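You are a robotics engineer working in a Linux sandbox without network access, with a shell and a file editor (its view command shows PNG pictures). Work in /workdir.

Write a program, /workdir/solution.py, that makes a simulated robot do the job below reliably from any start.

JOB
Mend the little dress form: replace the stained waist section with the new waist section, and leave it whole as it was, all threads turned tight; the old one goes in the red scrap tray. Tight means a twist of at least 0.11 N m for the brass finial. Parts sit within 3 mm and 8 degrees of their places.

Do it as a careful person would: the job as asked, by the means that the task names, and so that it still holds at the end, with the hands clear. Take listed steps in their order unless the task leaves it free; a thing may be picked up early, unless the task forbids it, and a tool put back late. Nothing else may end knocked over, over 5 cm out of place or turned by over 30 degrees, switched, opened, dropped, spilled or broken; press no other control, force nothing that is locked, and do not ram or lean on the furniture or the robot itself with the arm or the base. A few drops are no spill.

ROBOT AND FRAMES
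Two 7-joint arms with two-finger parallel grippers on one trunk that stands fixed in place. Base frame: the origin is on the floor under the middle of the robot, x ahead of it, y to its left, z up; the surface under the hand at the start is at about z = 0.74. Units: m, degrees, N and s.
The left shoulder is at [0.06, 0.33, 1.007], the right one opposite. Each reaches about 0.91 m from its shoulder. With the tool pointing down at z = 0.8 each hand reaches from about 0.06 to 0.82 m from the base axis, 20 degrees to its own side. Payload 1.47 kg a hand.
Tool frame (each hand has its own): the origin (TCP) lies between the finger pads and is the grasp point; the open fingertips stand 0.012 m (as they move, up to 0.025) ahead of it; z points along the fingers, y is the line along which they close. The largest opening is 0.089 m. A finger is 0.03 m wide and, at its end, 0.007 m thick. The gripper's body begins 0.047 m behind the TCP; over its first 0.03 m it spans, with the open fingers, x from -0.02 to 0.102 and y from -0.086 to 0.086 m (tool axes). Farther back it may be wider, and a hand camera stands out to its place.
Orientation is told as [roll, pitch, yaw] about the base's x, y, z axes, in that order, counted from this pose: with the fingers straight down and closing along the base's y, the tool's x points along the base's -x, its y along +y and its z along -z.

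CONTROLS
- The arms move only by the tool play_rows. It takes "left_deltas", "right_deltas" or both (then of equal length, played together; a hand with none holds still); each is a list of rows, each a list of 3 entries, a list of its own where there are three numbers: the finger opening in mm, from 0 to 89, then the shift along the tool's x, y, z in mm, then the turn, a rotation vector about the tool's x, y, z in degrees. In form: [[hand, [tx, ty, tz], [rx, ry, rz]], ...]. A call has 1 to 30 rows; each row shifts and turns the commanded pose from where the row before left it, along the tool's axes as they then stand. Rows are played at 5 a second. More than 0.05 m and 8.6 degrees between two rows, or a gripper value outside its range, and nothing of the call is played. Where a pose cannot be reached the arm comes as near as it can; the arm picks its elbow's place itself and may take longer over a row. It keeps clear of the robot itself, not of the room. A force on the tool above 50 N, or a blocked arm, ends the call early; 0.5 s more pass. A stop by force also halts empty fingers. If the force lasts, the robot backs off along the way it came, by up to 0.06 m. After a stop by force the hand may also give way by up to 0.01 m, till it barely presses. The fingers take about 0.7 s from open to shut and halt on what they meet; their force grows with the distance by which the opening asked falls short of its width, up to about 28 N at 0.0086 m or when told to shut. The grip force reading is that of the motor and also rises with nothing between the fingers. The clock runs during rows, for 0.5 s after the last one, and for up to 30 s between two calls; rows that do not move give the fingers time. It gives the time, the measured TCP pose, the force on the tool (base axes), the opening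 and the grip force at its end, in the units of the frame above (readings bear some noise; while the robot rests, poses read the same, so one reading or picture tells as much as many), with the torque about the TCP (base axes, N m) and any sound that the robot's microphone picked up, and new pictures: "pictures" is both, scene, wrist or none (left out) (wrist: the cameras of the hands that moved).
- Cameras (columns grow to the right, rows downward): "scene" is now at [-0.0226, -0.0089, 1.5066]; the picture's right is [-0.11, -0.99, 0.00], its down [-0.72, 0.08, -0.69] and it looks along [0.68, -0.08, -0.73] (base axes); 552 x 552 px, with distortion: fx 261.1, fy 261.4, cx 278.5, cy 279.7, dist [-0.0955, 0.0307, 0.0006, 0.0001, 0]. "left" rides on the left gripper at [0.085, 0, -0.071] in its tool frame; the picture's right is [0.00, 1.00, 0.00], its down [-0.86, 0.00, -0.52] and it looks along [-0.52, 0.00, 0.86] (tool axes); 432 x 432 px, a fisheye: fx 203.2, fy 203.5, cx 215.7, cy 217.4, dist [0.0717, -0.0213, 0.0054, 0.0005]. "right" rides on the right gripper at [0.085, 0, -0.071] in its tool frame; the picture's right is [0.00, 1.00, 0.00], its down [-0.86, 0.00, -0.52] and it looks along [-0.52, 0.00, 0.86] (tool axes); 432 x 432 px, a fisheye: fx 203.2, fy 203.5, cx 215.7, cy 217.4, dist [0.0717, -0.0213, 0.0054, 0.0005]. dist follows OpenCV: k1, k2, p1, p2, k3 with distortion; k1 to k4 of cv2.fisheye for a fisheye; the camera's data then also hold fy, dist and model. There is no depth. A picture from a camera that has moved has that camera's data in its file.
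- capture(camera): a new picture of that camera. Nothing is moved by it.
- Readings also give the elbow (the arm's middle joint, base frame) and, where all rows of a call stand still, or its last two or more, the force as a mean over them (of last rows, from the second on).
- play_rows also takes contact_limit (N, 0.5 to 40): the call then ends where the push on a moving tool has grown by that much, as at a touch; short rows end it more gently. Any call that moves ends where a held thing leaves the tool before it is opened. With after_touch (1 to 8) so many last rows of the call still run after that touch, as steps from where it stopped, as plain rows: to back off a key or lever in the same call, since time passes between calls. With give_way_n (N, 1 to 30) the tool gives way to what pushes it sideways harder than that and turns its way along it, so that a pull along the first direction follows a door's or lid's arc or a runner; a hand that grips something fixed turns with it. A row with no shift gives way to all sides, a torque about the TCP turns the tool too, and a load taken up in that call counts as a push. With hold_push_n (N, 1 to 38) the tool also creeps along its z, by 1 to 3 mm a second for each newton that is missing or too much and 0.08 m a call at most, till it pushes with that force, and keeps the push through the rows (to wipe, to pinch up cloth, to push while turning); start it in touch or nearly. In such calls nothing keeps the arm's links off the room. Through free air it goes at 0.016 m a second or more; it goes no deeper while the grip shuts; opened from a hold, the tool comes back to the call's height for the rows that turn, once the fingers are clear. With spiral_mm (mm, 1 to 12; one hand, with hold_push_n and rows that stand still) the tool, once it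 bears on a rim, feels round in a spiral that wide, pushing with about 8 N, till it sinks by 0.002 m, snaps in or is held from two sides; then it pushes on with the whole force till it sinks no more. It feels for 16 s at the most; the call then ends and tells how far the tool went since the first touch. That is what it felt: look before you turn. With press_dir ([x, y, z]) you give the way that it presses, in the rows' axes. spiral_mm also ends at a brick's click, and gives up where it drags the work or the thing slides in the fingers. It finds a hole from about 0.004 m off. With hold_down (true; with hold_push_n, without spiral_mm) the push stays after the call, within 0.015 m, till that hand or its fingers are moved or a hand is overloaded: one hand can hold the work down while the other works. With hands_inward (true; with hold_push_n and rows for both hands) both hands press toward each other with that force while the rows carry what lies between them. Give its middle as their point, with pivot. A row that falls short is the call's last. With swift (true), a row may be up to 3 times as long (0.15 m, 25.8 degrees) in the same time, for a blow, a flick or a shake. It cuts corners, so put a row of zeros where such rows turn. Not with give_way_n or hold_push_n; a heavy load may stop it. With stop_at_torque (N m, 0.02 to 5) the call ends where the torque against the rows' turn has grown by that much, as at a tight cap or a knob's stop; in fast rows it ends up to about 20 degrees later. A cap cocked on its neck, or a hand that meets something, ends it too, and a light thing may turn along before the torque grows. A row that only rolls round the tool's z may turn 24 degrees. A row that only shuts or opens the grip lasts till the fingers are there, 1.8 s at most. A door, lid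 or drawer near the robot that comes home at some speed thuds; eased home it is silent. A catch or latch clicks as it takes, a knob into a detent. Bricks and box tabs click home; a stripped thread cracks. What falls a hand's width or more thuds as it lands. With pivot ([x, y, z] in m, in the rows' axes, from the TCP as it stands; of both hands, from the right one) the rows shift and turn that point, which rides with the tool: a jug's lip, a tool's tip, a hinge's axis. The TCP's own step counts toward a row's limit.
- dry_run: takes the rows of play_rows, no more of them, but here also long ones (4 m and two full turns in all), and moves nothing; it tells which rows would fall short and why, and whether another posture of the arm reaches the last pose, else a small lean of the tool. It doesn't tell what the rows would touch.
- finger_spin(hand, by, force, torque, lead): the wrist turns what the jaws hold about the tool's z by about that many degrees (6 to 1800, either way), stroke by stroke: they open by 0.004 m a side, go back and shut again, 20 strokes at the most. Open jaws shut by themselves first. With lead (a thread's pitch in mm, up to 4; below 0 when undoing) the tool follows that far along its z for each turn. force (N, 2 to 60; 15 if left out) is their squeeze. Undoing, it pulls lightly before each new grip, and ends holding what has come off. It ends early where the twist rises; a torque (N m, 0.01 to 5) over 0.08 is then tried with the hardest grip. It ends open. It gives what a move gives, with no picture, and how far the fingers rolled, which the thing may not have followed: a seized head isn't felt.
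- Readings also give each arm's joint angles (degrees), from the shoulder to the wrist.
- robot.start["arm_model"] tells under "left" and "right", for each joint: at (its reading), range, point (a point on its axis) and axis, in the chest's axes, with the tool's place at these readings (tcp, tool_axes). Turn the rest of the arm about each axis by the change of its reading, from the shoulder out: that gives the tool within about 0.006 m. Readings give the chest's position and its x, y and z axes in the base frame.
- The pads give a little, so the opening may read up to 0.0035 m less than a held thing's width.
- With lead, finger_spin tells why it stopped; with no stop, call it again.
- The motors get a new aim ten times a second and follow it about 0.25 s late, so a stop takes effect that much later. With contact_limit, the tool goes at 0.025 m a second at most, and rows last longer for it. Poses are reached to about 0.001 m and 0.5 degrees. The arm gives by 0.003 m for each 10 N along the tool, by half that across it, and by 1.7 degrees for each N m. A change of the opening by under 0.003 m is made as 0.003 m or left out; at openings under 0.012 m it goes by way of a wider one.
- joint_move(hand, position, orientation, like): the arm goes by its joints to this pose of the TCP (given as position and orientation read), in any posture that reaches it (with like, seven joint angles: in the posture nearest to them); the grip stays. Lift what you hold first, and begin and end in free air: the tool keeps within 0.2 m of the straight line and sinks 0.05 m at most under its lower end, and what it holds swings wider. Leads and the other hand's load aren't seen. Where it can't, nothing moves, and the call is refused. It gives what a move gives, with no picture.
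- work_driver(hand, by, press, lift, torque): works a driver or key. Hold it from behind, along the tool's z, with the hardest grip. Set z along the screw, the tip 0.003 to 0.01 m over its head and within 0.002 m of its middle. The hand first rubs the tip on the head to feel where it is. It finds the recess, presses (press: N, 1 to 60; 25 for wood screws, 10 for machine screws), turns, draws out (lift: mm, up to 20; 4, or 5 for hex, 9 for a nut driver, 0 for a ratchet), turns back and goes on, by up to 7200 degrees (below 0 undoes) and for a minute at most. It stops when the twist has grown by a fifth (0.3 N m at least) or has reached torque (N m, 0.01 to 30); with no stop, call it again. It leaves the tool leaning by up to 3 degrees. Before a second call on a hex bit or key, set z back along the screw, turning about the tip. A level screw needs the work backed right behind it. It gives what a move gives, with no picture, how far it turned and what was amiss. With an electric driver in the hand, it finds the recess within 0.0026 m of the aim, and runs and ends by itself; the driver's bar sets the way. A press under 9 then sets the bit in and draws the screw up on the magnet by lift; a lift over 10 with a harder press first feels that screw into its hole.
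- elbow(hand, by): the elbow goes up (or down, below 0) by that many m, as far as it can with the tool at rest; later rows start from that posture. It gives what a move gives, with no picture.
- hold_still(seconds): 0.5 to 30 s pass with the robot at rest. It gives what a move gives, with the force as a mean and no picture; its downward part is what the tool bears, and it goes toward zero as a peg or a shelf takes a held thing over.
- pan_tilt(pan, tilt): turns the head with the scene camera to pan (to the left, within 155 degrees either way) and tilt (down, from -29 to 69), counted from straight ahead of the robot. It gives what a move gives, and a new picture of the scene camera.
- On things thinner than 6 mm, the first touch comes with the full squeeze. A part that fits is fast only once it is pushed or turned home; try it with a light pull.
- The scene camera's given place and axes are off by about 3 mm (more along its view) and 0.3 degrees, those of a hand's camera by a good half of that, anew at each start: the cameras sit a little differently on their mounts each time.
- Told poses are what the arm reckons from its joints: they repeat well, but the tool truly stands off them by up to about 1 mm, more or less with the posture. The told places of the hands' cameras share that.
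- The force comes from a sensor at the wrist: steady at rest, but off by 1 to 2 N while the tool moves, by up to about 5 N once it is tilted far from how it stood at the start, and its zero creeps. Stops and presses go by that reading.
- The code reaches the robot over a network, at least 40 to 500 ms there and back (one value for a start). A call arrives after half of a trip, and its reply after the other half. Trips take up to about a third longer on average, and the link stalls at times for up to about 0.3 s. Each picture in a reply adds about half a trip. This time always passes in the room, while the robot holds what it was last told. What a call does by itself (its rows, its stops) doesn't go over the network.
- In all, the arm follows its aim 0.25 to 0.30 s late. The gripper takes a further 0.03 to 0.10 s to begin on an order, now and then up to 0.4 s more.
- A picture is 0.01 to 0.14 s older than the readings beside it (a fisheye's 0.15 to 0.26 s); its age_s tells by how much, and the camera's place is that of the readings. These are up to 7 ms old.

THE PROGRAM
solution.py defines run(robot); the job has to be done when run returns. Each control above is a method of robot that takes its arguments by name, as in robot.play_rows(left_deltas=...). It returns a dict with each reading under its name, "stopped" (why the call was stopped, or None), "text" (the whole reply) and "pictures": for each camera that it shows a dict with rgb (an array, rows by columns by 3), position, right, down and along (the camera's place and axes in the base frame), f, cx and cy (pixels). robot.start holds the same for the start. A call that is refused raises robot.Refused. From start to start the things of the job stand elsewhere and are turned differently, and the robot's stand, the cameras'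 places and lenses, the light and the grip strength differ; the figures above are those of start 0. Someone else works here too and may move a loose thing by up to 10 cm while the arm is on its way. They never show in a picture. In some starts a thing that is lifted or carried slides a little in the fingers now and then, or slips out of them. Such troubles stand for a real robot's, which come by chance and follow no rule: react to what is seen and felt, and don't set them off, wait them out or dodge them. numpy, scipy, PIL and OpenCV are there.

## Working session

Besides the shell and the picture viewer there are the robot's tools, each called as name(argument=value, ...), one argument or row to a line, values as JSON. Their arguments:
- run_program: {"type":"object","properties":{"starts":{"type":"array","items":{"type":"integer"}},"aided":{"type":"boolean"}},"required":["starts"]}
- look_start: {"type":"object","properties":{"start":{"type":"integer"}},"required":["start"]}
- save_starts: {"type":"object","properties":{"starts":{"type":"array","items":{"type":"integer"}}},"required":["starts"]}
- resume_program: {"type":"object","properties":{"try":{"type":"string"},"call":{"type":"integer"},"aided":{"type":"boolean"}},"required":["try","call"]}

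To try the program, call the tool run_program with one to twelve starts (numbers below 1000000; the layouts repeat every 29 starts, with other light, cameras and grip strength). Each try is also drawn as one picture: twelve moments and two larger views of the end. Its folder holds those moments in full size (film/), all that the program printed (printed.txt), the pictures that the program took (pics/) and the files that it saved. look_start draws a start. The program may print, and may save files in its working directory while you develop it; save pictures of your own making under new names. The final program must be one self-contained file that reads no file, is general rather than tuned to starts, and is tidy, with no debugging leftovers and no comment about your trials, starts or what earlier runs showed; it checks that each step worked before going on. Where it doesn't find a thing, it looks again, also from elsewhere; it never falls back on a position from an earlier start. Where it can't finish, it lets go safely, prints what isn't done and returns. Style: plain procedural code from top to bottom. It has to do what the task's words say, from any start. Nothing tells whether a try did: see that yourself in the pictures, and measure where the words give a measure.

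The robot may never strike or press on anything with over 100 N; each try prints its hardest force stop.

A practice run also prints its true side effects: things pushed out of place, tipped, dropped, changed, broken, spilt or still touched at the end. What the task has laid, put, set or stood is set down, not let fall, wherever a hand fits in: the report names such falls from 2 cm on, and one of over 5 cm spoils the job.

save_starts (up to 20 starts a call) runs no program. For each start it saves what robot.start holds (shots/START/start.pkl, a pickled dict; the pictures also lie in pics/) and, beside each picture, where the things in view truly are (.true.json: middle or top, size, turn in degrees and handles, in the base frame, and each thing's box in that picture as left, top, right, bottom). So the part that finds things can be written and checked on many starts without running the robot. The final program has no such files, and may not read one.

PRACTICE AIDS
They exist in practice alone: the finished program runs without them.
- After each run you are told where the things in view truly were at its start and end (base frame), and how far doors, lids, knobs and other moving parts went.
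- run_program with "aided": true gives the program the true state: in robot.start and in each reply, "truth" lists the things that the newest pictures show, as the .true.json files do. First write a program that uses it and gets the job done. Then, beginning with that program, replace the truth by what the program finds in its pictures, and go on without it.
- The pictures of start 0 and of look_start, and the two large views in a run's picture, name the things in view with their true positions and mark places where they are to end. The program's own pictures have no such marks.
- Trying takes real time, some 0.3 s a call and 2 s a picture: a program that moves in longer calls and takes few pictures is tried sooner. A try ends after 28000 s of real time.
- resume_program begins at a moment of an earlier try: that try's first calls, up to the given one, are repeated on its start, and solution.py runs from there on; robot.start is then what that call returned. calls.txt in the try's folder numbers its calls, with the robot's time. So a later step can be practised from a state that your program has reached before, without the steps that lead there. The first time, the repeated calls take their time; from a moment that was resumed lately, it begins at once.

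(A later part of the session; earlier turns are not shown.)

```bash
cd /workdir && sed -n 850,1300p dev/main.py; cat dev/dbg.py dev/build.py
```

```text
def take_from_table(robot, name):
    """Take a part as it lies. Gives the hand, and the tilt at which it has to be set down first, if any."""
    for _ in range(2 * TRIES):
        hand, grip, tilt_after = choose_grip(robot, name)
        say('take', name, hand, grip, tilt_after)  #DBG
        GRIP[hand] = opening_for(name)
        travel(robot, hand, raised(grip, 0.06))
        if follow(look(robot, hand), name) > 0.003:
            continue
        lowered = move(robot, hand, grip, step=0.005, contact_limit=3)
        if lowered or hand_pose(hand)[0][2] < grip[0][2] + 0.006:
            if not lowered:
                rise(robot, hand, 0.004)
            pose = PLACE[name]
            if name in ROUND_PARTS:
                spin = wrap(grip[1] - BENCH['turn'] - bearing(pose[1][:, 0])) if pose[1][2, 2] > 0.7 else 0
                pose = pose[0], turned(spin) @ pose[1]
            if follow(look(robot, hand), name) < 0.005 and close_on(robot, hand, name, pose):
                del PLACE[name]
                rise(robot, hand, 0.04)
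                return hand, tilt_after
        rise(robot, hand, 0.06)
    raise Unfinished(f'the {name} could not be picked up')


def take_from_post(robot, name):
    """Lift the topmost part off the post and learn from it where the post is."""
    hand = BENCH['carrier']
    GRIP[hand] = opening_for(name)
    for _ in range(TRIES):
        watch_form(robot, hand, over_post)
        height = FORM.get('height') or SEAT[name]
        grip = side_grip(name, on_post(height))
        move(robot, hand, (at_height(grip[0], hand_pose(hand)[0][2]), *grip[1:]), raised(grip, 0.03))
        if move(robot, hand, grip, step=0.005, contact_limit=3):
            pose, quality = fit(look(robot, hand), SHAPE[name], on_post(height), LEVEL, with_hole=False)
            say('top', name, describe(pose), 'q%.2f' % quality, true(name, pose))  #DBG
            if quality > 0.35 and apart(pose[0], FORM['pose'][0]) < 0.008:
                facing = FORM['pose'][1] if name in ROUND_PARTS else pose[1]
                grip = side_grip(name, (at_height(pose[0], height), facing))
                settle(robot, hand, grip)
                if close_on(robot, hand, name, (pose[0], facing)) and lift_off(robot, hand, grip, height):
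                    break
        rise(robot, hand, SAFE_HEIGHT - hand_pose(hand)[0][2])
    else:
        raise Unfinished(f'the {name} does not come off the post')
    FORM['parts'].remove(name)
    FORM['height'] = None
    travel(robot, hand, beside_post())
    view = look(robot, hand)
    see_held(view, hand)
    if name in ROUND_PARTS and not LENS[hand]['shift']:
        LENS[hand]['shift'] = -HELD[hand][1][0][1]
        say('lens shift', LENS[hand]['shift'])  #DBG
    elif see_form(view) and height == SEAT[name] and apart(pose[0], FORM['pose'][0]) < 0.005:
        FORM['bias'].append(at_height(pose[0] - FORM['pose'][0], 0))
        say('bias', (FORM['bias'][-1] * 1000).round(1))  #DBG


def lift_off(robot, hand, grip, height):
    """Draw the held part up over the stud; where it binds, put it back and give False."""
    if move(robot, hand, raised(grip, STUD_TOP + 0.008 - height), step=0.005, contact_limit=7):
        return True
    say('BINDS', state(hand), loud=True)  #DBG
    move(robot, hand, grip, step=0.004, contact_limit=12)
    release(robot, hand)
    return False


def take(robot, name):
    """Get the part into the carrying hand, in the grip that fits on the post."""
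    if name in FORM['parts']:
        return take_from_post(robot, name)
    for _ in range(TRIES):
        hand, tilt_after = take_from_table(robot, name)
        if tilt_after is None:
            return None
        set_down(robot, hand, row_poses(hand, tilt_after))
    raise Unfinished(f'the {name} could not be set upright')


def slide_down(robot, hand, seated):
    """Lower the held part along the post, feeling for the hole where it rests; True once it is seated."""
    name = HELD[hand][0]
    for _ in range(4):
        position, heading, tilt = hand_pose(hand)
        options = {} if name == 'finial' else {'give_way_n': 1.5}
        move(robot, hand, (at_height(position, seated - 0.004), heading, tilt), step=0.004,
             contact_limit=2.5 if name == 'finial' else 4, **options)
        say('slide', name, round((hand_pose(hand)[0][2] - seated) * 1000, 1), state(hand))  #DBG
        if hand_pose(hand)[0][2] < seated + 0.003:
            return True
        play(robot, hand, still(hand, 3), hold_push_n=4, spiral_mm=4, press_dir=(-measured_axes(hand)[2]).tolist())
        say('SPIRAL', name, round((hand_pose(hand)[0][2] - seated) * 1000, 1), state(hand), loud=True)  #DBG
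        if hand_pose(hand)[0][2] < seated + 0.003:
            return True
        if hand_pose(hand)[0][2] > position[2] - 0.002:
            break
    return False


def put_on_post(robot, name):
    """Thread the held part on the post and let go; where it does not go on, take it back to the row."""
    hand = BENCH['carrier']
    seat = SEAT[name] + THREAD_LENGTH * (name == 'finial')
    for _ in range(3):
        if not see_held(watch_form(robot, hand, beside_post), hand):
            break
        position, axes = held_pose(hand)
        _, heading, tilt = hand_pose(hand)
        tilt += np.degrees(np.arcsin(axes[:, 2] @ towards(heading)))
        heading += wrap(bearing(FORM['pose'][1][:, 0]) - bearing(axes[:, 0]))
        post = FORM['pose'][0] + (np.median(FORM['bias'], 0) if FORM['bias'] else 0)
        above = carrying_to(hand, at_height(post, STUD_TOP + 0.006), heading, tilt)
        if abs(tilt - SIDE_TILT) > 10 or np.linalg.norm(above[0] - side_grip(name, on_post(STUD_TOP + 0.006))[0]) > 0.012:
            break
        move(robot, hand, raised(above, 0.008))
        see_held(look(robot, hand), hand)
        above = carrying_to(hand, at_height(post, STUD_TOP + 0.004), heading, tilt)
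        settle(robot, hand, above)
        say('above', name, true('form', (post, None)), state(hand))  #DBG
        if slide_down(robot, hand, above[0][2] - STUD_TOP - 0.004 + seat):
            release(robot, hand)
            rise(robot, hand, SAFE_HEIGHT - hand_pose(hand)[0][2])
            if not check_post(robot, name):
                raise Lost
            return
        move(robot, hand, (at_height(hand_pose(hand)[0], above[0][2] + 0.008), heading, tilt), step=0.005, contact_limit=8)
    set_down(robot, hand, row_poses(hand, hand_pose(hand)[2]))


def recover(robot, name):
    """Take the hands away from a part that got out of them, and find it again."""
    hand = min(SIDE, key=lambda hand: READING[hand + '_position'][2])
    near = hand_pose(hand)[0]
    say('RECOVER', name, near, loud=True)  #DBG
    set_grip(robot, hand, 89)
    rise(robot, hand, 0.06 if apart(near, FORM['pose'][0]) > 0.08 else max(SAFE_HEIGHT - near[2], 0))
    PLACE.pop(name, None)
    if apart(near, FORM['pose'][0]) > 0.2 or not check_post(robot, name):
        search(robot, name, near)


def see_tray(view):
    rim = spot_tray([view])
    if rim is not None:
        BENCH.update(rim=rim, tray=rim.mean(0))


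def is_at(name, goal):
    if goal == 'post':
        return name in FORM['parts'] and FORM['height'] < SEAT[name] + THREAD_LENGTH + 0.001
    if goal == 'tray':
        return name in PLACE and all(cv2.pointPolygonTest(np.float32(BENCH['rim']), point[:2].tolist(), False) > 0
                                     for point in points_of(name, PLACE[name])[::6])
    return name in PLACE and apart(PLACE[name][0], [BENCH['row x'], PLACE[name][0][1]]) < 0.1 and PLACE[name][1][2, 2] > 0.7


def bring(robot, name, goal):
    """Bring a part to the 'row', the 'tray' or the 'post', from wherever it is."""
    say('----', name, goal)  #DBG
    for _ in range(TRIES):
        try:
            take(robot, name)
            hand = BENCH['carrier']
            if goal == 'post':
                put_on_post(robot, name)
            elif goal == 'tray':
                see_tray(look(robot, hand))
                set_down(robot, hand, tray_poses(hand, SIDE_TILT))
            else:
                set_down(robot, hand, row_poses(hand, SIDE_TILT))
        except Lost:
            recover(robot, name)
        if is_at(name, goal):
            return
    raise Unfinished(f'the {name} did not get to the {goal}')


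# ---------------------------------------------------------------- turning the finial

def twist(robot, hand, angle, rate=24, pitch=0, **options):
    """Turn the hand about the upright through its grasp point, clockwise from above, sinking a pitch (mm) a turn."""
    lean = np.radians(BENCH['lean'])
    down = np.array([-np.sin(lean), 0, np.cos(lean)])
    count = int(abs(angle) / min(rate, 8 if lean else 24)) + 1
    if 'hold_push_n' in options:
        options['press_dir'] = down.tolist()
    row = [GRIP[hand], (down * pitch * angle / 360 / count).tolist(), (down * angle / count).tolist()]
    return play(robot, hand, [row] * count, **options)


def plan_strokes(robot):
    """Choose the least lean of the hand at which it can work round the finial."""
    hand, centre = BENCH['turner'], FORM['pose'][0]
    middle = bearing(centre - [0.06, 0.33 * SIDE[hand], 0])
    for lean, swing in ((0, 120), (20, 55), (30, 40)):
        if in_reach(robot, hand, *((at_height(centre, SAFE_HEIGHT), middle + k * swing, lean) for k in (0, -1, 1))):
            BENCH.update(lean=lean, swing=swing, middle=middle)
            say('strokes', lean, swing, middle)  #DBG
            return
    raise Unfinished('the finial is out of reach')


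def centre_on_finial(robot):
    """Put the open fingers round the finial and give the middle of its underside.

    Looks from three sides tell the finial's place apart from the camera's mounting error.
    """
    hand, middle, swing, lean = (BENCH[key] for key in ('turner', 'middle', 'swing', 'lean'))
    GRIP[hand] = 60.0
    for _ in range(3):
        view = watch_form(robot, hand, lambda: (at_height(FORM['pose'][0], SAFE_HEIGHT), middle, lean))
        pose, quality = fit(view, SHAPE['finial'], on_post(SEAT['finial'] + 0.003), LEVEL)
        if quality < 0.4 or not move(robot, hand, (at_height(pose[0], 1.003), middle, lean), step=0.005, contact_limit=3):
            continue
        seen, terms = [], []
        for heading in (middle, middle - swing, middle + swing):
            twist(robot, hand, hand_pose(hand)[1] - heading)
            pose, quality = fit(look(robot, hand), SHAPE['finial'], pose, LEVEL)
            say('finial', pose[0], 'q%.2f' % quality, true('finial', pose))  #DBG
            if quality > 0.4:
                seen.append(pose[0])
                terms.append(np.hstack([np.eye(2), turned(heading)[:2, :2]]))
        if len(seen) == 3:
            solution = np.linalg.lstsq(np.vstack(terms), np.array(seen)[:, :2].ravel(), rcond=None)[0]
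            say('centre', solution, true('finial', (at_height(solution, np.mean(seen, 0)[2]), None)))  #DBG
            return at_height(solution, np.mean(seen, 0)[2])
    raise Unfinished('the finial is not to be seen on the post')


def grip_finial(robot, centre, heading, lift):
    """Go round with open fingers and take the finial, which stands this much over its seat."""
    hand, lean = BENCH['turner'], BENCH['lean']
    set_grip(robot, hand, 42)
    twist(robot, hand, hand_pose(hand)[1] - heading)
    height = grip_on(hand, 'finial', on_post(SEAT['finial'] + max(lift, 0) + 0.001), heading, lean)[0][2]
    settle(robot, hand, (at_height(centre, height), heading, lean))
    unloaded = twisting_moment(robot, hand)
    set_grip(robot, hand, 13)
    if abs(gap(hand) - SHAPE['finial']['width']) > 4:
        raise Unfinished('the fingers do not find the finial')
    return unloaded


def twisting_moment(robot, hand):
    moments = []
    for _ in range(2):
        play(robot, hand, still(hand))
        moments.append(READING[hand + '_moment'][2])
    return np.mean(moments)


def leave_finial(robot):
    set_grip(robot, BENCH['turner'], 60)
    rise(robot, BENCH['turner'], SAFE_HEIGHT - hand_pose(BENCH['turner'])[0][2])


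def unscrew_finial(robot):
    """Turn the finial till a light pull lifts it, and leave it standing on the stud."""
    hand, middle, swing = (BENCH[key] for key in ('turner', 'middle', 'swing'))
    centre = centre_on_finial(robot)
    FORM['tight height'], lift = centre[2], 0
    for _ in range(int(3200 / (2 * swing))):
        grip_finial(robot, centre, middle - swing, lift)
        start = hand_pose(hand)[1]
        if lift == 0:
            twist(robot, hand, -15, rate=3)
        twist(robot, hand, hand_pose(hand)[1] - middle - swing, pitch=1, stop_at_torque=0.22)
        lift += (hand_pose(hand)[1] - start) / 360000
        say('unscrew', round(lift * 360000), state(hand), true_finial())  #DBG
        if lift > 0.85 * THREAD_LENGTH:
            pose = hand_pose(hand)
            free = move(robot, hand, raised(pose, 0.004), step=0.001, contact_limit=3)
            say('pull', free, state(hand))  #DBG
            move(robot, hand, pose, step=0.002)
            if free:
                leave_finial(robot)
                FORM['height'] = SEAT['finial'] + THREAD_LENGTH
                return
    raise Unfinished('the finial does not come loose')


def tighten(robot, centre, lift):
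    """Turn on in small steps till the finial is tight; False if it turns freely."""
    hand = BENCH['turner']
    unloaded = grip_finial(robot, centre, BENCH['middle'] + 35, lift)
    for _ in range(24):
        twist(robot, hand, 3, rate=2)
        moment = twisting_moment(robot, hand) - unloaded
        say('tighten %.3f' % moment, state(hand))  #DBG
        if moment > TIGHT:
            return True
    return False


def screw_on_finial(robot):
    """Screw the finial down from where it stands on the stud, and check that it ends as low as it was."""
    hand, middle, swing = (BENCH[key] for key in ('turner', 'middle', 'swing'))
    centre = centre_on_finial(robot)
    lift = centre[2] - FORM['tight height']
    for stroke in range(int(5000 / (2 * swing))):
        grip_finial(robot, centre, middle + swing, lift)
        start = hand_pose(hand)[1]
        if stroke * 2 * swing < 400:
            unhindered = twist(robot, hand, 2 * swing, rate=15, hold_push_n=2, stop_at_torque=0.1)
        else:
            unhindered = twist(robot, hand, 2 * swing, rate=24 if lift > 0.002 else 10, pitch=1, stop_at_torque=0.08)
        lift -= (start - hand_pose(hand)[1]) / 360000
        say('screw %.1f' % (lift * 1000), unhindered, state(hand), true_finial())  #DBG
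        if not unhindered and tighten(robot, centre, lift):
            leave_finial(robot)
            if centre_on_finial(robot)[2] > FORM['tight height'] + 0.002:
                raise Unfinished('the finial binds before it is down')
            leave_finial(robot)
            return
    raise Unfinished('the finial does not get tight')


# ---------------------------------------------------------------- the job

def finish(robot):
    """Set down whatever is still held and take both hands clear."""
    for hand in SIDE:
        try:
            if hand in HELD:
                if apart(hand_pose(hand)[0], FORM['pose'][0]) < 0.05:
                    move(robot, hand, raised(hand_pose(hand), SAFE_HEIGHT - hand_pose(hand)[0][2]), contact_limit=8)
                set_down(robot, hand, row_poses(hand, hand_pose(hand)[2]))
        except (Unfinished, Lost, robot.Refused):
            HELD.pop(hand, None)
    if 'tray' in BENCH:
        for hand in sorted(SIDE, key=lambda hand: READING[hand + '_position'][2]):
            set_grip(robot, hand, max(GRIP[hand], 70))
            rise(robot, hand, max(SAFE_HEIGHT - hand_pose(hand)[0][2], 0))
            rest(robot, hand)


def run(robot):
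    for knowledge in (READING, GRIP, LENS, HELD, PLACE, FORM, BENCH):
        knowledge.clear()
    READING.update(robot.start)
    GRIP.update(left=89.0, right=89.0)
    record('left', {})  #DBG
    try:
        survey(robot)
        hand = BENCH['turner']
        watch_form(robot, hand, lambda: (at_height(FORM['pose'][0] - [0.07, 0, 0], SAFE_HEIGHT), -130 * SIDE[hand], 0),
                   afresh=True)
        plan_row()
        plan_strokes(robot)
        unscrew_finial(robot)
        for name in UPPER_PARTS:
            bring(robot, name, 'row')
        bring(robot, 'old waist', 'tray')
        if not inspect(robot, 'new waist', (at_height(BENCH['spares'], TRAY_FLOOR), FORM['pose'][1])):
            search(robot, 'new waist', BENCH['spares'])
        for name in ['new waist', *UPPER_PARTS[::-1]]:
            bring(robot, name, 'post')
        screw_on_finial(robot)
        print('The dress form is mended.')
    except (Unfinished, robot.Refused) as reason:
        print(f'Not finished: {reason}. On the post: {", ".join(FORM.get("parts", [])) or "nothing"}.')
        say('UNFINISHED', reason, traceback.format_exc())  #DBG
    except Exception:  #DBG
        say('CRASH', traceback.format_exc()); print('CRASH', traceback.format_exc()[-300:])  #DBG
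    finish(robot)
    close_log()  #DBG

# ---------------------------------------------------------------- development only
import traceback, pickle, time
np.set_printoptions(precision=4, suppress=True, linewidth=200)
_LOG = []; _TRUTH = {}; _F = []
def _full(n): return {'finial': 'brass finial', 'neck': 'neck block', 'form': 'dress form foot', 'old waist': 'stained waist section'}.get(n, n + ' section')
def say(*a, loud=False):
    if not _F: _F.append(open('log.txt', 'w'))
    s = ' '.join(str(x) for x in ('%.0f' % READING['t'],) + a).replace('np.float64', '').replace('array', '')
    _F[0].write(s + '\n'); _F[0].flush()
    if loud: print(s[:44])
def state(h):
    p, f, t = hand_pose(h)
    return '%s%s %.0f/%.0f F%s M%s g%.1f' % (h[0], p, f, t, READING[h + '_ft_force'], READING[h + '_moment'], gap(h))
def describe(pose):
    return None if pose is None else '%s yaw %.0f up %.2f' % (pose[0], bearing(pose[1][:, 0 if abs(pose[1][2, 2]) > 0.7 else 2]), pose[1][2, 2])
def true(n, pose):
    t = _TRUTH.get(_full(n))
    if not t or pose is None: return ''
    c = np.array(t['centre'])
    if n == 'form': e = (pose[0] - c)[:2]
    else: e = centre_of(n, (pose[0], turned(t['yaw']) if pose[1] is None else pose[1])) - c
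    return '| err %s true yaw %s tilt %s%s' % ((e * 1000).round(1), t['yaw'], t['tilt'], '' if t['when'] > READING['t'] - 2 else ' old')
def true_finial():
    t, f = _TRUTH.get('brass finial'), _TRUTH.get('dress form foot')
    return '| %s %s form %s %s' % (t['centre'], t['yaw'], f['centre'][:2], f['yaw']) if t and f else ''
def record(h, options):
    tr = READING.get('truth')
    for t in (tr['things'] if isinstance(tr, dict) else tr) or []:
        if 'centre' in t and 'tilt' in t and (READING.get('pictures') or t['name'] not in _TRUTH): _TRUTH[t['name']] = dict(t, when=READING['t'])
    s = READING.get('stopped'); heard = [l for l in READING.get('text', '').split('\n') if 'heard' in l]
    if (s and 'as much as was asked' not in s and 'sank' not in s) or heard: say('   TEXT', s, heard)
    _LOG.append(dict(hand=h, now={k: v for k, v in READING.items() if k not in ('pictures', 'truth', 'arm_model')}, pics=READING.get('pictures'), truth=dict(_TRUTH),
                     options=options, lens={k: dict(v) for k, v in LENS.items()}, held=dict(HELD), place=dict(PLACE), form=dict(FORM, parts=list(FORM.get('parts', [])))))
    READING.pop('truth', None)
def close_log():
    say('END'); pickle.dump(dict(log=_LOG, bench=BENCH), open('log.pkl', 'wb'))
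import sys
s=open('/workdir/dev/main.py').read()
if 'debug' in sys.argv: s+=open('/workdir/dev/dbg.py').read()
else: s=''.join(l for l in s.splitlines(True) if '#DBG' not in l)
open(sys.argv[-1] if sys.argv[-1].endswith('.py') and len(sys.argv)>1 else '/workdir/solution.py','w').write(s)
compile(s,'solution','exec'); print(len(s.splitlines()),'lines')
```

```bash
cd /workdir && ls runs | tail -8; cut -c1-200 runs/016_start0/log.txt | grep -n "" | sed -n '/new waist post/,$p' | cut -c1-210 | head -150
```

```text
014_start6
014_start7
014_start8
014_start9
015_start0
016_start0
016_start1
016_start11
87:394 ---- new waist post
88:394 take new waist left (([0.5538, 0.1719, 0.7667]), (83.98419369043359), 0) 0
89:407 follow new waist [0.5538 0.1708 0.7418] yaw -96 up 1.00 q0.94 | err [ 1.1 -0.2 -2.2] true yaw -96.0 tilt 0
90:411 follow new waist [0.5537 0.1711 0.7407] yaw -96 up 1.00 q0.88 | err [ 1.   0.1 -3.3] true yaw -96.0 tilt 0
91:413 grip new waist l[0.5542 0.1708 0.7674] 84/0 F[1.2, -0.4, 2.9] M[-0.03, -0.04, -0.01] g47.3
92:423 down new waist 0.4 l[ 0.2901 -0.0855  0.7639] 90/-0 F[0.2, 0.1, 1.0] M[0.01, 0.03, -0.01] g47.3
93:427 follow new waist [ 0.2905 -0.0851  0.7383] yaw -90 up 1.00 q0.88 | err [ 0.9 -0.  -1.7] true yaw -90.0 tilt 0
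94:427 take new waist right (([ 0.2908, -0.095 ,  0.7667]), (89.63164533005863), 60) None
95:440 follow new waist [ 0.2895 -0.0825  0.7379] yaw -91 up 1.00 q0.85 | err [-0.2  2.5 -2.1] true yaw -90.0 tilt 0
96:444 follow new waist [ 0.29   -0.0836  0.7393] yaw -90 up 1.00 q0.85 | err [ 0.3  1.5 -0.7] true yaw -90.0 tilt 0
97:445 grip new waist r[ 0.2912 -0.0945  0.7673] 89/60 F[0.7, -0.8, 1.1] M[-0.08, 0.02, 0.06] g46.9
98:449 form [0.5842 0.009  0.795 ] -95.1 q0.65 | err [-0.8  1. ] true yaw -94.0 tilt 0
99:449 held new waist moved [ 2.5 -0.9 -1.1] lean 0.5 q0.83 | err [ 0.7  0.7 -1.2] true yaw -95.0 tilt 0
100:452 held new waist moved [-0.1  0.  -0.6] lean 1.2 q0.75 | err [ 0.8  1.6 -1.6] true yaw -95.0 tilt 0
101:455 above new waist | err [1.5 2.3] true yaw -94.0 tilt 0 old r[ 0.585  -0.0003  1.0135] 85/60 F[0.7, -0.8, 0.6] M[-0.07, 0.05, 0.09] g46.9
102:457 slide new waist 124.8 r[ 0.5845 -0.001   0.9926] 84/60 F[0.7, -1.2, 0.8] M[-0.1, 0.06, 0.1] g46.9
103:466 SPIRAL new waist 65.0 r[ 0.5843 -0.0021  0.9328] 85/60 F[0.8, -0.8, 0.8] M[-0.1, 0.06, 0.12] g46.9
104:468 slide new waist 49.2 r[ 0.5842 -0.002   0.917 ] 85/60 F[1.0, -1.7, 1.1] M[-0.11, 0.08, 0.14] g46.9
105:492 SPIRAL new waist -1.8 r[ 0.5846 -0.0038  0.866 ] 85/61 F[0.2, 1.3, 4.1] M[0.06, 0.03, 0.07] g46.9
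106:499 form [0.5842 0.0081 0.795 ] -95.2 q0.47 | err [-0.8  1.1] true yaw -95.0 tilt 0
107:499 stack new waist q without 0.48 with 0.71
108:499 ---- rib post
109:499 take rib right (([ 0.3197, -0.0256,  0.7666]), (89.79140866222195), 60) None
110:502 follow rib [ 0.3226 -0.0158  0.7379] yaw -90 up 1.00 q0.97 | err [-0.1  1.2 -2.1] true yaw -90.0 tilt 0
111:507 follow rib [ 0.3229 -0.0157  0.7372] yaw -90 up 1.00 q0.89 | err [ 0.1  1.3 -2.8] true yaw -90.0 tilt 0
112:508 grip rib r[ 0.3203 -0.0261  0.7661] 90/60 F[0.7, -0.6, 1.0] M[-0.06, 0.05, 0.06] g51.9
113:512 form [0.5834 0.0075 0.795 ] -94.6 q0.63 | err [-1.6  0.5] true yaw -95.0 tilt 0
114:512 held rib moved [ 1.1  0.5 -2.7] lean 2.0 q0.72 | err [ 0.9  1.5 -2.7] true yaw -96.0 tilt 1
115:515 held rib moved [-0.  -0.2  0.1] lean 1.3 q0.76 | err [ 1.1  1.6 -2.3] true yaw -95.0 tilt 1
116:516 above rib | err [0.7 1.8] true yaw -95.0 tilt 0 r[ 0.5812 -0.0018  1.0138] 86/60 F[0.8, -0.5, 0.4] M[-0.07, 0.06, 0.1] g51.9
117:524 slide rib -2.4 r[ 0.5812 -0.0021  0.8872] 86/60 F[0.9, -0.1, 1.7] M[-0.07, 0.08, 0.08] g51.9
118:531 form [0.5841 0.0081 0.795 ] -93.9 q0.44 | err [-0.9  1.1] true yaw -95.0 tilt 0
119:531 stack rib q without 0.44 with 0.70
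120:531 ---- bust post
121:531 take bust right (([0.3187, 0.0745, 0.7666]), (90.30078985712544), 60) None
122:535 follow bust [0.3235 0.0846 0.7375] yaw -90 up 1.00 q0.97 | err [ 1.1  1.6 -2.5] true yaw -90.0 tilt 0
123:539 follow bust [0.3237 0.0845 0.7375] yaw -90 up 1.00 q0.93 | err [ 1.3  1.5 -2.5] true yaw -90.0 tilt 0
124:540 grip bust r[0.3179 0.0743 0.7666] 90/60 F[0.5, -0.5, 0.6] M[-0.06, 0.03, 0.05] g58.3
125:545 form [0.5831 0.0072 0.795 ] -95.5 q0.68 | err [-1.9  0.2] true yaw -95.0 tilt 0
126:545 held bust moved [-0.4  0.1 -1.9] lean 1.2 q0.76 | err [ 0.8  2.3 -2.8] true yaw -94.0 tilt 1
127:548 held bust moved [-0.  -0.1 -0.4] lean 1.3 q0.82 | err [ 1.1  1.3 -2.1] true yaw -96.0 tilt 0
128:551 above bust | err [0.4 1.5] true yaw -95.0 tilt 0 old r[ 0.5788 -0.0012  1.0142] 85/60 F[0.9, -0.5, 0.5] M[-0.1, 0.07, 0.11] g58.3
129:557 slide bust -2.9 r[ 0.5793 -0.0006  0.909 ] 85/60 F[0.7, -1.2, 1.8] M[-0.11, 0.01, 0.07] g58.3
130:564 form [0.5837 0.0077 0.795 ] -95.2 q0.47 | err [-1.3  0.7] true yaw -95.0 tilt 0
131:564 stack bust q without 0.47 with 0.79
132:564 ---- chest post
133:564 take chest right (([0.3197, 0.1803, 0.7668]), (90.1033689742003), 60) None
134:570 follow chest [0.3221 0.1905 0.7374] yaw -90 up 1.00 q0.94 | err [-0.6  1.4 -2.6] true yaw -90.0 tilt 0
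135:574 follow chest [0.3238 0.1904 0.738 ] yaw -90 up 1.00 q0.91 | err [ 1.2  1.3 -2. ] true yaw -90.0 tilt 0
136:576 grip chest r[0.3199 0.1798 0.7677] 90/60 F[0.5, -0.9, 0.6] M[-0.04, 0.04, 0.06] g54.3
137:582 form [0.5832 0.0061 0.795 ] -96.0 q0.69 | err [-1.8 -0.9] true yaw -95.0 tilt 0
138:582 held chest moved [ 1.2 -0.4 -1.6] lean 0.6 q0.78 | err [ 0.7  1.4 -2. ] true yaw -95.0 tilt 0
139:585 held chest moved [-0.2 -0.1 -0.3] lean 0.2 q0.80 | err [ 0.9  1.7 -2.3] true yaw -96.0 tilt 0
140:586 above chest | err [0.5 0.4] true yaw -95.0 tilt 0 r[ 0.5813 -0.0028  1.0146] 84/60 F[0.6, -0.6, 0.3] M[-0.06, 0.05, 0.07] g54.3
141:591 slide chest -1.9 r[ 0.5813 -0.002   0.9324] 84/60 F[0.7, -0.4, 1.5] M[-0.09, 0.05, 0.08] g54.3
142:597 form [0.5834 0.0081 0.795 ] -94.2 q0.52 | err [-1.6  1.1] true yaw -95.0 tilt 0
143:597 stack chest q without 0.52 with 0.71
144:597 ---- shoulder post
145:597 take shoulder right (([0.319 , 0.2906, 0.7667]), (90.08506633740282), 60) None
146:602 follow shoulder [0.3184 0.3005 0.7385] yaw -90 up 1.00 q0.91 | err [ 0.1  1.4 -1.5] true yaw -90.0 tilt 0
147:606 follow shoulder [0.319  0.3005 0.7389] yaw -90 up 1.00 q0.80 | err [ 0.7  1.5 -1.2] true yaw -90.0 tilt 0
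148:608 grip shoulder r[0.3193 0.2909 0.7677] 90/60 F[0.8, -0.7, 0.6] M[-0.05, 0.07, 0.08] g44.9
149:613 form [0.5833 0.0075 0.795 ] -95.5 q0.69 | err [-1.7  0.5] true yaw -95.0 tilt 0
150:613 held shoulder moved [ 0.6 -0.5 -0.6] lean 0.2 q0.71 | err [ 0.8  1.2 -0.8] true yaw -94.0 tilt 0
151:616 held shoulder moved [-0.2  1.2 -0. ] lean 4.2 q0.65 | err [ 0.9  3.3 -0.4] true yaw -96.0 tilt 1
152:617 above shoulder | err [0.6 1.8] true yaw -95.0 tilt 0 r[ 0.5852 -0.0018  1.0131] 85/60 F[0.9, -0.7, 0.3] M[-0.05, 0.08, 0.12] g44.9
153:621 slide shoulder -0.4 r[ 0.5854 -0.0012  0.9548] 85/60 F[1.0, -0.6, 1.0] M[0.0, 0.07, 0.1] g44.9
154:627 form [0.5871 0.0094 0.795 ] -93.3 q0.45 | err [2.1 2.4] true yaw -95.0 tilt 0
155:627 stack shoulder q without 0.45 with 0.69
156:627 ---- neck post
157:627 take neck right (([0.3199, 0.3748, 0.7684]), (90.0), 60) None
158:633 follow neck [0.3197 0.3844 0.7412] yaw -89 up 0.99 q0.93 | err [-0.3  2.1  1.1] true yaw -89.0 tilt 0
159:637 follow neck [0.3203 0.3845 0.7391] yaw -90 up 0.99 q0.90 | err [ 0.3  2.2 -1. ] true yaw -89.0 tilt 0
160:639 grip neck r[0.3195 0.3746 0.7684] 90/60 F[0.8, -0.6, 0.6] M[-0.05, 0.06, 0.09] g28.8
161:645 form [0.5835 0.0075 0.795 ] -95.8 q0.75 | err [-1.5  0.5] true yaw -95.0 tilt 0
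162:645 held neck moved [ 0.2  0.3 -3.2] lean 6.8 q0.71 | err [ 0.8  2.9 -1.9] true yaw -93.0 tilt 0
163:649 held neck moved [-0.  -2.7  1.9] lean 8.4 q0.68 | err [ 0.9  1.5 -0.1] true yaw -95.0 tilt 7
164:652 above neck | err [0.8 1.8] true yaw -95.0 tilt 0 old r[0.5852 0.0054 1.014 ] 84/53 F[0.9, -1.0, 0.2] M[0.02, 0.07, 0.11] g28.8
165:654 slide neck 14.8 r[0.5851 0.0049 0.9926] 84/53 F[0.5, -0.9, 0.1] M[-0.01, 0.07, 0.08] g28.8
166:658 SPIRAL neck 6.8 r[0.5849 0.0036 0.9846] 84/53 F[0.7, -0.7, 1.0] M[0.04, 0.04, 0.08] g28.8
167:659 slide neck 6.2 r[0.5848 0.0037 0.984 ] 84/53 F[0.7, -0.9, 0.4] M[0.06, 0.03, 0.1] g28.8
168:669 SPIRAL neck 0.6 r[0.5846 0.0031 0.9784] 84/54 F[1.0, -0.6, 0.6] M[-0.01, 0.08, 0.11] g28.8
169:675 form [0.5834 0.0072 0.795 ] -96.1 q0.57 | err [-1.6  0.2] true yaw -95.0 tilt 0
170:675 on post neck [(0.949, [-0.0001, -0.0005, -0.0004], (0.84)), (0.967, [0.0005, -0.0, 0.0001], (0.36)), (0.981, [-0.0003, 0.0003, 0.0], (0.12))]
171:675 ---- finial post
172:675 take finial right (([0.3192, 0.445 , 0.7681]), (90.0), 60) None
173:680 follow finial [0.3196 0.4546 0.7418] yaw -86 up 0.99 q0.98 | err [0.2 0.7 1.7] true yaw 153.0 tilt 0
174:685 follow finial [0.3194 0.4549 0.7404] yaw -83 up 0.99 q0.95 | err [0.2 1.  0.2] true yaw 153.0 tilt 0
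175:686 grip finial r[0.3198 0.4453 0.7692] 90/60 F[1.0, -0.8, 0.6] M[-0.03, 0.05, 0.09] g27.5
176:692 form [0.5837 0.0078 0.795 ] -95.4 q0.69 | err [-1.3  0.8] true yaw -95.0 tilt 0
177:692 held finial moved [-0.3  0.4 -2.5] lean 5.8 q0.83 | err [ 0.6  2.  -1.1] true yaw 147.0 tilt 0
178:695 held finial moved [-0.1  0.3  0.4] lean 5.0 q0.87 | err [ 0.5  1.3 -0.5] true yaw 148.0 tilt 5
179:696 above finial | err [1.  2.1] true yaw -95.0 tilt 0 r[0.5857 0.0018 1.0154] 84/56 F[0.9, -0.8, -0.3] M[-0.01, 0.07, 0.1] g27.5
180:698 slide finial 5.6 r[0.586  0.0034 1.0111] 85/56 F[-0.3, -1.6, 0.8] M[0.0, 0.09, 0.08] g27.5
181:716 SPIRAL finial -1.7 r[0.5853 0.0014 1.0038] 85/56 F[0.7, -3.2, 2.7] M[0.02, 0.16, -0.02] g27.3
182:722 form [0.5845 0.0067 0.795 ] -92.9 q0.57 | err [-1.5  0.7] true yaw -92.0 tilt 0
183:722 on post finial [(0.975, [-0.0003, -0.001, -0.0007], (0.82)), (0.981, [-0.0035, -0.0037, -0.002], (0.61))]
184:731 form [0.5844 0.0064 0.795 ] -90.4 q0.55 | err [-1.6  0.4] true yaw -92.0 tilt 0
185:736 finial [0.5861 0.0054 0.9732] q0.87 | err [ 0.1 -0.6 -1.8] true yaw 154.0 tilt 0
186:739 finial [0.5851 0.0069 0.9729] q0.90 | err [-0.9  0.9 -2.1] true yaw 154.0 tilt 0
187:742 finial [0.5869 0.0072 0.9731] q0.87 | err [ 0.9  1.2 -1.9] true yaw 154.0 tilt 0
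188:742 centre [ 0.586   0.0065  0.0007 -0.0008] | err [ 0.   0.5 -1.9] true yaw 154.0 tilt 0
189:754 screw 4.6 True l[0.5858 0.0068 1.0007] -152/-0 F[3.0, 0.3, 2.4] M[-0.02, -0.07, 0.0] g27.5 | [0.586, 0.006, 0.992] 154.0 form [0.586, 0.006] -92.0
190:767 screw 4.0 True l[0.5862 0.0069 1.0002] -152/-0 F[2.6, -0.4, 3.0] M[-0.04, 0.0, 0.0] g27.5 | [0.586, 0.006, 0.992] 154.0 form [0.586, 0.006] -92.0
191:777 screw 3.3 True l[0.5861 0.007  0.9991] -151/0 F[2.1, -0.4, 0.5] M[-0.12, 0.0, -0.02] g27.9 | [0.586, 0.006, 0.992] 154.0 form [0.586, 0.006] -92.0
192:789 screw 2.6 True l[0.5861 0.0065 0.9984] -151/-0 F[0.4, 0.2, 3.2] M[-0.04, -0.01, -0.02] g27.5 | [0.586, 0.006, 0.992] 154.0 form [0.586, 0.006] -92.0
193:801 screw 2.0 True l[0.5856 0.0067 0.998 ] -152/-0 F[-0.3, -2.4, 0.4] M[-0.12, -0.04, -0.02] g27.5 | [0.586, 0.006, 0.992] 154.0 form [0.586, 0.006] -92.0
194:816 screw 1.3 True l[0.5861 0.0068 0.9971] -152/-0 F[-0.7, 0.3, -1.6] M[-0.1, -0.02, 0.0] g27.9 | [0.586, 0.006, 0.992] 154.0 form [0.586, 0.006] -92.0
195:831 screw 0.6 True l[0.5862 0.0066 0.9964] -152/-0 F[0.0, 0.2, 0.2] M[-0.06, 0.03, 0.0] g27.5 | [0.586, 0.006, 0.992] 154.0 form [0.586, 0.006] -92.0
196:847 screw -0.0 True l[0.5858 0.0066 0.995 ] -152/-0 F[-0.9, 0.3, -1.6] M[-0.08, -0.05, -0.04] g27.5 | [0.586, 0.006, 0.992] 154.0 form [0.586, 0.006] -92.0
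197:863    TEXT stopped in row 25 (left hand): the torque grew by the amount asked; the commanded pose is now the measured one []
198:863 screw -0.7 False l[0.586  0.0069 0.9951] -152/-0 F[0.0, 0.6, 0.5] M[-0.08, 0.0, 0.02] g27.9 | [0.586, 0.006, 0.992] 154.0 form [0.586, 0.006] -92.0
199:875 tighten 0.035 l[0.5866 0.0066 0.9959] 1/-0 F[1.5, -1.0, 0.6] M[-0.02, 0.04, 0.0] g27.5
200:878 tighten 0.055 l[0.5867 0.0065 0.9959] -2/-0 F[-0.1, 0.4, 0.9] M[-0.04, 0.0, 0.03] g27.5
201:881 tighten 0.050 l[0.5867 0.0064 0.9959] -5/-0 F[0.1, 0.7, 0.2] M[-0.13, 0.02, 0.02] g27.5
202:884 tighten 0.065 l[0.5867 0.0064 0.9959] -8/-0 F[0.0, -0.1, 0.4] M[0.01, -0.02, 0.04] g27.5
203:886 tighten 0.060 l[0.5867 0.0064 0.9959] -11/0 F[-0.3, 0.6, 0.8] M[-0.09, -0.03, 0.04] g27.5
204:889 tighten 0.080 l[0.5866 0.0064 0.9958] -14/-0 F[-0.2, 0.7, 0.5] M[-0.13, -0.01, 0.04] g27.5
205:892 tighten 0.095 l[0.5866 0.0063 0.9958] -17/-0 F[0.1, 0.3, 0.4] M[-0.06, 0.01, 0.07] g27.5
206:895 tighten 0.085 l[0.5866 0.0063 0.9958] -20/0 F[0.1, 0.6, 0.7] M[-0.15, 0.02, 0.05] g27.5
207:898 tighten 0.115 l[0.5866 0.0063 0.9958] -23/0 F[-0.2, 0.3, 0.5] M[0.05, -0.01, 0.07] g27.5
208:901 tighten 0.140 l[0.5866 0.0063 0.9958] -26/-0 F[-0.6, -0.3, 0.5] M[0.11, -0.08, 0.1] g27.5
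209:904 tighten 0.080 l[0.5864 0.0062 0.9958] -29/0 F[0.6, -0.6, 0.4] M[-0.09, -0.01, 0.05] g27.5
210:907 tighten 0.150 l[0.5857 0.0068 0.9957] -32/0 F[-1.3, 0.1, 0.4] M[0.08, -0.1, 0.09] g27.5
211:910 tighten 0.115 l[0.5858 0.0067 0.9957] -35/0 F[0.7, 0.1, 0.4] M[-0.22, 0.07, 0.08] g27.5
212:913 tighten 0.155 l[0.5858 0.0066 0.9956] -38/0 F[-0.2, 0.5, 0.7] M[0.03, -0.01, 0.11] g27.9
213:916 tighten 0.140 l[0.5858 0.0066 0.9956] -41/0 F[0.2, 0.9, 0.3] M[-0.13, -0.04, 0.1] g27.9
214:919 tighten 0.120 l[0.5858 0.0065 0.9956] -44/0 F[0.6, 0.1, 0.4] M[-0.17, 0.08, 0.08] g27.9
215:922 tighten 0.060 l[0.5858 0.0064 0.9956] -47/0 F[0.2, 0.4, 0.3] M[-0.07, -0.03, 0.02] g27.9
216:925 tighten 0.050 l[0.5858 0.0066 0.9956] -50/0 F[-2.1, 0.9, 0.5] M[-0.06, 0.12, 0.02] g27.5
217:928 tighten 0.115 l[0.5859 0.0064 0.9956] -53/0 F[0.4, 0.3, 0.4] M[-0.1, 0.03, 0.08] g27.5
218:931 tighten 0.075 l[0.5857 0.0066 0.9956] -56/0 F[0.0, 0.2, 0.3] M[0.03, 0.02, 0.06] g27.5
219:934 tighten 0.120 l[0.5857 0.0065 0.9956] -59/0 F[0.1, 0.3, 0.5] M[-0.06, 0.0, 0.08] g27.5
220:937 tighten 0.100 l[0.5859 0.0065 0.9956] -62/0 F[-2.3, 1.3, 0.7] M[-0.04, 0.0, 0.05] g27.5
221:940 tighten 0.165 l[0.5856 0.0065 0.9956] -65/0 F[-0.4, -2.0, 0.6] M[-0.09, 0.0, 0.04] g27.5
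222:942 tighten 0.095 l[0.5861 0.008  0.9956] -68/-0 F[-0.4, 3.0, 1.1] M[-0.04, 0.0, 0.07] g27.5
223:953    TEXT stopped in row 2 (left hand): the torque grew by the amount asked; the commanded pose is now the measured one []
224:953 screw -0.7 False l[0.586  0.0068 0.9959] 88/0 F[-0.8, 1.2, 0.7] M[0.03, 0.02, -0.17] g27.5 | [0.586, 0.006, 0.992] 154.0 form [0.586, 0.006] -92.0
225:963 tighten 0.025 l[0.5872 0.0086 0.9959] 1/0 F[1.2, 2.9, 0.6] M[-0.13, 0.01, 0.0] g27.5
226:966 tighten 0.010 l[0.5865 0.0064 0.9959] -2/0 F[3.1, -0.1, 0.5] M[-0.12, 0.05, -0.01] g27.5
227:969 tighten 0.035 l[0.5862 0.0057 0.996 ] -6/0 F[2.9, -0.8, 0.3] M[-0.19, 0.03, 0.02] g27.3
228:972 tighten 0.115 l[0.5855 0.005  0.9962] -8/-0 F[0.8, -2.0, 0.4] M[-0.23, 0.01, 0.08] g27.3
229:975 tighten 0.020 l[0.5843 0.0051 0.9962] -12/-0 F[-1.3, -1.8, 0.6] M[-0.03, 0.03, 0.0] g27.3
230:978 tighten 0.010 l[0.5853 0.0067 0.9961] -15/-0 F[-2.3, 1.8, 1.2] M[-0.07, 0.07, -0.01] g27.3
231:981 tighten 0.035 l[0.5862 0.0079 0.9959] -17/-0 F[-2.0, 2.4, 1.1] M[0.12, 0.05, 0.02] g27.3
232:984 tighten 0.110 l[0.5867 0.0085 0.9959] -20/-0 F[-0.4, 3.1, 1.1] M[0.1, -0.02, 0.08] g27.3
233:987 tighten 0.020 l[0.5876 0.0079 0.9961] -24/-0 F[2.6, 3.2, 1.1] M[-0.06, -0.08, 0.0] g27.3
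234:990 tighten 0.050 l[0.5862 0.006  0.996 ] -26/0 F[2.7, -0.8, 0.5] M[-0.1, 0.0, 0.02] g27.3
235:993 tighten 0.115 l[0.586  0.0058 0.9961] -29/0 F[-0.3, -1.9, 0.6] M[-0.16, 0.05, 0.09] g27.3
236:996 tighten 0.090 l[0.585  0.0063 0.996 ] -32/-0 F[-2.4, -0.4, 0.6] M[-0.17, 0.1, 0.07] g27.3
```

```bash
cd /workdir && grep -n "" runs/016_start1/log.txt | sed -n '/new waist post/,$p' | cut -c1-200 | head -64; ls runs/016_start1; sed -n 1,5p runs/016_start1/calls.txt
```

```text
86:402 ---- new waist post
87:402 take new waist left (([0.5718, 0.1944, 0.7683]), (91.54060155780064), 0) 0
88:415 follow new waist [0.5749 0.1969 0.7446] yaw -88 up 1.00 q0.91 | err [0.2 3.9 0.6] true yaw -89.0 tilt 0
89:415 take new waist left (([0.5752, 0.1969, 0.7699]), (91.50599245532828), 0) 0
90:417 follow new waist [0.5747 0.1969 0.7447] yaw -89 up 1.00 q0.92 | err [0.  3.9 0.7] true yaw -89.0 tilt 0
91:422 follow new waist [0.5752 0.1968 0.7441] yaw -89 up 1.00 q0.88 | err [0.5 3.8 0.1] true yaw -89.0 tilt 0
92:423 grip new waist l[0.5749 0.1963 0.7699] 91/0 F[0.4, 0.6, 0.6] M[-0.08, 0.06, 0.0] g46.9
93:435 down new waist -0.4 l[ 0.2902 -0.1103  0.7656] 90/-0 F[0.6, -0.1, 0.9] M[0.0, 0.08, 0.0] g46.9
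94:440 follow new waist [ 0.2904 -0.1105  0.7409] yaw -90 up 1.00 q0.92 | err [-0.3  4.5  0.9] true yaw -90.0 tilt 0
95:440 take new waist right (([ 0.2906, -0.1205,  0.7667]), (89.53535004175168), 60) None
96:452 follow new waist [ 0.2913 -0.1134  0.7385] yaw -91 up 1.00 q0.92 | err [ 0.7  1.6 -1.5] true yaw -90.0 tilt 0
97:452 take new waist right (([ 0.2916, -0.1234,  0.7667]), (89.49931748483641), 60) None
98:455 follow new waist [ 0.2915 -0.1132  0.7375] yaw -91 up 1.00 q0.89 | err [ 0.8  1.7 -2.5] true yaw -90.0 tilt 0
99:459 follow new waist [ 0.2914 -0.1137  0.7389] yaw -91 up 1.00 q0.83 | err [ 0.7  1.2 -1.1] true yaw -90.0 tilt 0
100:460 grip new waist r[ 0.2919 -0.1238  0.7672] 90/60 F[0.5, -0.1, 0.2] M[-0.01, 0.04, 0.09] g46.9
101:465 form [0.5619 0.0309 0.795 ] -110.4 q0.74 | err [1.9 1.9] true yaw -111.0 tilt 0
102:465 held new waist moved [ 0.6 -1.5  0.6] lean 1.0 q0.77 | err [1.2 0.3 0.6] true yaw -110.0 tilt 0
103:468 held new waist moved [ 0.1  0.4 -0.4] lean 1.6 q0.74 | err [ 1.2  0.2 -0.5] true yaw -111.0 tilt 0
104:471 above new waist | err [1.3 1. ] true yaw -111.0 tilt 0 old r[0.5575 0.0211 1.0122] 70/60 F[0.5, 0.1, 0.0] M[-0.03, 0.05, 0.06] g46.9
105:473 slide new waist 126.6 r[0.5573 0.0214 0.9925] 70/60 F[0.5, -0.1, -0.1] M[-0.01, 0.03, 0.07] g46.9
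106:484 SPIRAL new waist 65.2 r[0.5566 0.0209 0.9311] 70/60 F[0.6, 0.0, -0.1] M[-0.04, 0.04, 0.07] g46.9
107:488 slide new waist 0.0 r[0.5566 0.021  0.8659] 70/60 F[0.6, -0.3, 0.7] M[0.0, 0.04, 0.06] g46.9
108:496 form [0.5618 0.0307 0.795 ] -109.8 q0.58 | err [1.8 1.7] true yaw -111.0 tilt 0
109:496 stack new waist q without 0.58 with 0.78
110:496 ---- rib post
111:496 take rib right (([ 0.3187, -0.0245,  0.7666]), (90.38282009545702), 60) None
112:499 follow rib [ 0.3217 -0.0143  0.7379] yaw -90 up 1.00 q0.93 | err [ 0.9  1.7 -2.1] true yaw -90.0 tilt 0
113:504 follow rib [ 0.3216 -0.0147  0.7386] yaw -90 up 1.00 q0.91 | err [ 0.8  1.3 -1.4] true yaw -90.0 tilt 0
114:505 grip rib r[ 0.3187 -0.0238  0.7667] 91/60 F[0.5, 0.1, 0.6] M[0.04, 0.03, 0.11] g52.2
115:510 form [0.5616 0.031  0.795 ] -109.6 q0.76 | err [1.6 2. ] true yaw -111.0 tilt 0
116:510 held rib moved [-2.  -6.6 12.3] lean 17.3 q0.44 | err [ 0.1 -2.  12.4] true yaw -110.0 tilt 0
117:516 down rib 3.1 r[ 0.3195 -0.0207  0.7668] 92/60 F[0.8, -0.2, 0.7] M[-0.01, 0.03, 0.06] g52.2
118:522 follow rib [ 0.3226 -0.0112  0.738 ] yaw -88 up 1.00 q0.93 | err [ 0.9  1.8 -2. ] true yaw -88.0 tilt 0
119:522 take rib right (([ 0.3202, -0.0212,  0.7665]), (91.8816905430788), 60) None
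120:526 follow rib [ 0.3222 -0.011   0.738 ] yaw -88 up 1.00 q0.92 | err [ 0.5  1.9 -2. ] true yaw -88.0 tilt 0
121:530 follow rib [ 0.3223 -0.0116  0.7387] yaw -88 up 1.00 q0.90 | err [ 0.6  1.3 -1.3] true yaw -88.0 tilt 0
122:532 grip rib r[ 0.3204 -0.0216  0.7667] 92/60 F[0.7, -0.1, 0.3] M[0.02, 0.06, 0.09] g52.2
123:536 form [0.5614 0.0309 0.795 ] -110.3 q0.69 | err [1.4 1.9] true yaw -111.0 tilt 0
124:536 held rib moved [-1.  -7.2 12.2] lean 19.4 q0.37 | err [ 0.  -2.7 11.6] true yaw -109.0 tilt 0
125:542 down rib 1.9 r[ 0.3192 -0.0223  0.7667] 91/60 F[0.6, -0.1, 0.8] M[0.02, 0.03, 0.08] g52.2
126:546 follow rib [ 0.3227 -0.0117  0.7379] yaw -89 up 1.00 q0.90 | err [ 1.   1.2 -2.1] true yaw -89.0 tilt 0
127:546 take rib right (([ 0.3202, -0.0217,  0.7665]), (91.31165377639928), 60) None
128:550 follow rib [ 0.3228 -0.0117  0.7382] yaw -89 up 1.00 q0.94 | err [ 1.   1.2 -1.8] true yaw -89.0 tilt 0
129:555 follow rib [ 0.3227 -0.012   0.7385] yaw -89 up 1.00 q0.90 | err [ 0.9  1.  -1.5] true yaw -89.0 tilt 0
130:556 grip rib r[ 0.3198 -0.021   0.7667] 92/60 F[0.2, -0.2, 0.7] M[-0.01, 0.0, 0.07] g52.2
131:561 form [0.5618 0.0312 0.795 ] -110.3 q0.75 | err [1.8 2.2] true yaw -111.0 tilt 0
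132:561 held rib moved [-2.1 -5.8 11.9] lean 16.6 q0.44 | err [-0.1 -2.3 12.1] true yaw -111.0 tilt 1
133:566 down rib 3.2 r[ 0.3213 -0.0218  0.7669] 93/60 F[0.3, -0.1, 0.2] M[0.02, 0.02, 0.07] g52.2
134:571 follow rib [ 0.3232 -0.0127  0.7378] yaw -86 up 1.00 q0.91 | err [ 1.5  1.1 -2.2] true yaw -87.0 tilt 0
135:571 take rib right (([ 0.3211, -0.0228,  0.7665]), (93.56284942353045), 60) None
136:575 follow rib [ 0.3231 -0.0129  0.7382] yaw -86 up 1.00 q0.91 | err [ 1.3  1.  -1.8] true yaw -87.0 tilt 0
137:579 follow rib [ 0.323  -0.013   0.7388] yaw -87 up 1.00 q0.90 | err [ 1.2  0.9 -1.2] true yaw -87.0 tilt 0
138:581 grip rib r[ 0.3218 -0.0229  0.7676] 94/60 F[0.4, -0.2, 0.0] M[0.0, 0.02, 0.06] g52.2
139:585 form [0.5615 0.0309 0.795 ] -110.3 q0.74 | err [1.5 1.9] true yaw -111.0 tilt 0
140:585 held rib moved [-1.  -6.6 12.7] lean 17.2 q0.43 | err [-0.1 -1.9 11.8] true yaw -111.0 tilt 0
141:592 down rib 3.2 r[ 0.32   -0.0213  0.7675] 93/60 F[0.6, -0.6, 0.6] M[0.01, 0.04, 0.04] g52.2
142:598 follow rib [ 0.323  -0.0118  0.7381] yaw -87 up 1.00 q0.93 | err [ 1.2  2.1 -1.9] true yaw -88.0 tilt 0
143:598 take rib right (([ 0.3207, -0.0219,  0.7665]), (92.53617345339717), 60) None
144:601 follow rib [ 0.3227 -0.012   0.7383] yaw -87 up 1.00 q0.93 | err [ 1.   1.9 -1.7] true yaw -88.0 tilt 0
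145:606 follow rib [ 0.3229 -0.0121  0.7386] yaw -88 up 1.00 q0.91 | err [ 1.2  1.8 -1.4] true yaw -88.0 tilt 0
146:607 grip rib r[ 0.3203 -0.021   0.7663] 93/60 F[0.5, -0.2, 0.3] M[0.04, 0.06, 0.08] g52.2
147:611 form [0.5617 0.0309 0.795 ] -110.5 q0.74 | err [1.7 1.9] true yaw -111.0 tilt 0
148:611 held rib moved [ 1.  -5.5 10.4] lean 15.4 q0.52 | err [ 1.6 -2.6 10.3] true yaw -111.0 tilt 0
149:617 down rib 2.1 r[ 0.3175 -0.0214  0.7663] 79/60 F[0.6, -0.1, 0.2] M[0.01, 0.02, 0.05] g52.2
calls.txt
film
film.png
log.pkl
log.txt
pics
printed.txt
solution.py
1 2.8 s play_rows
2 5.3 s play_rows
3 6.3 s play_rows
4 7.8 s play_rows
5 8.8 s play_rows
```

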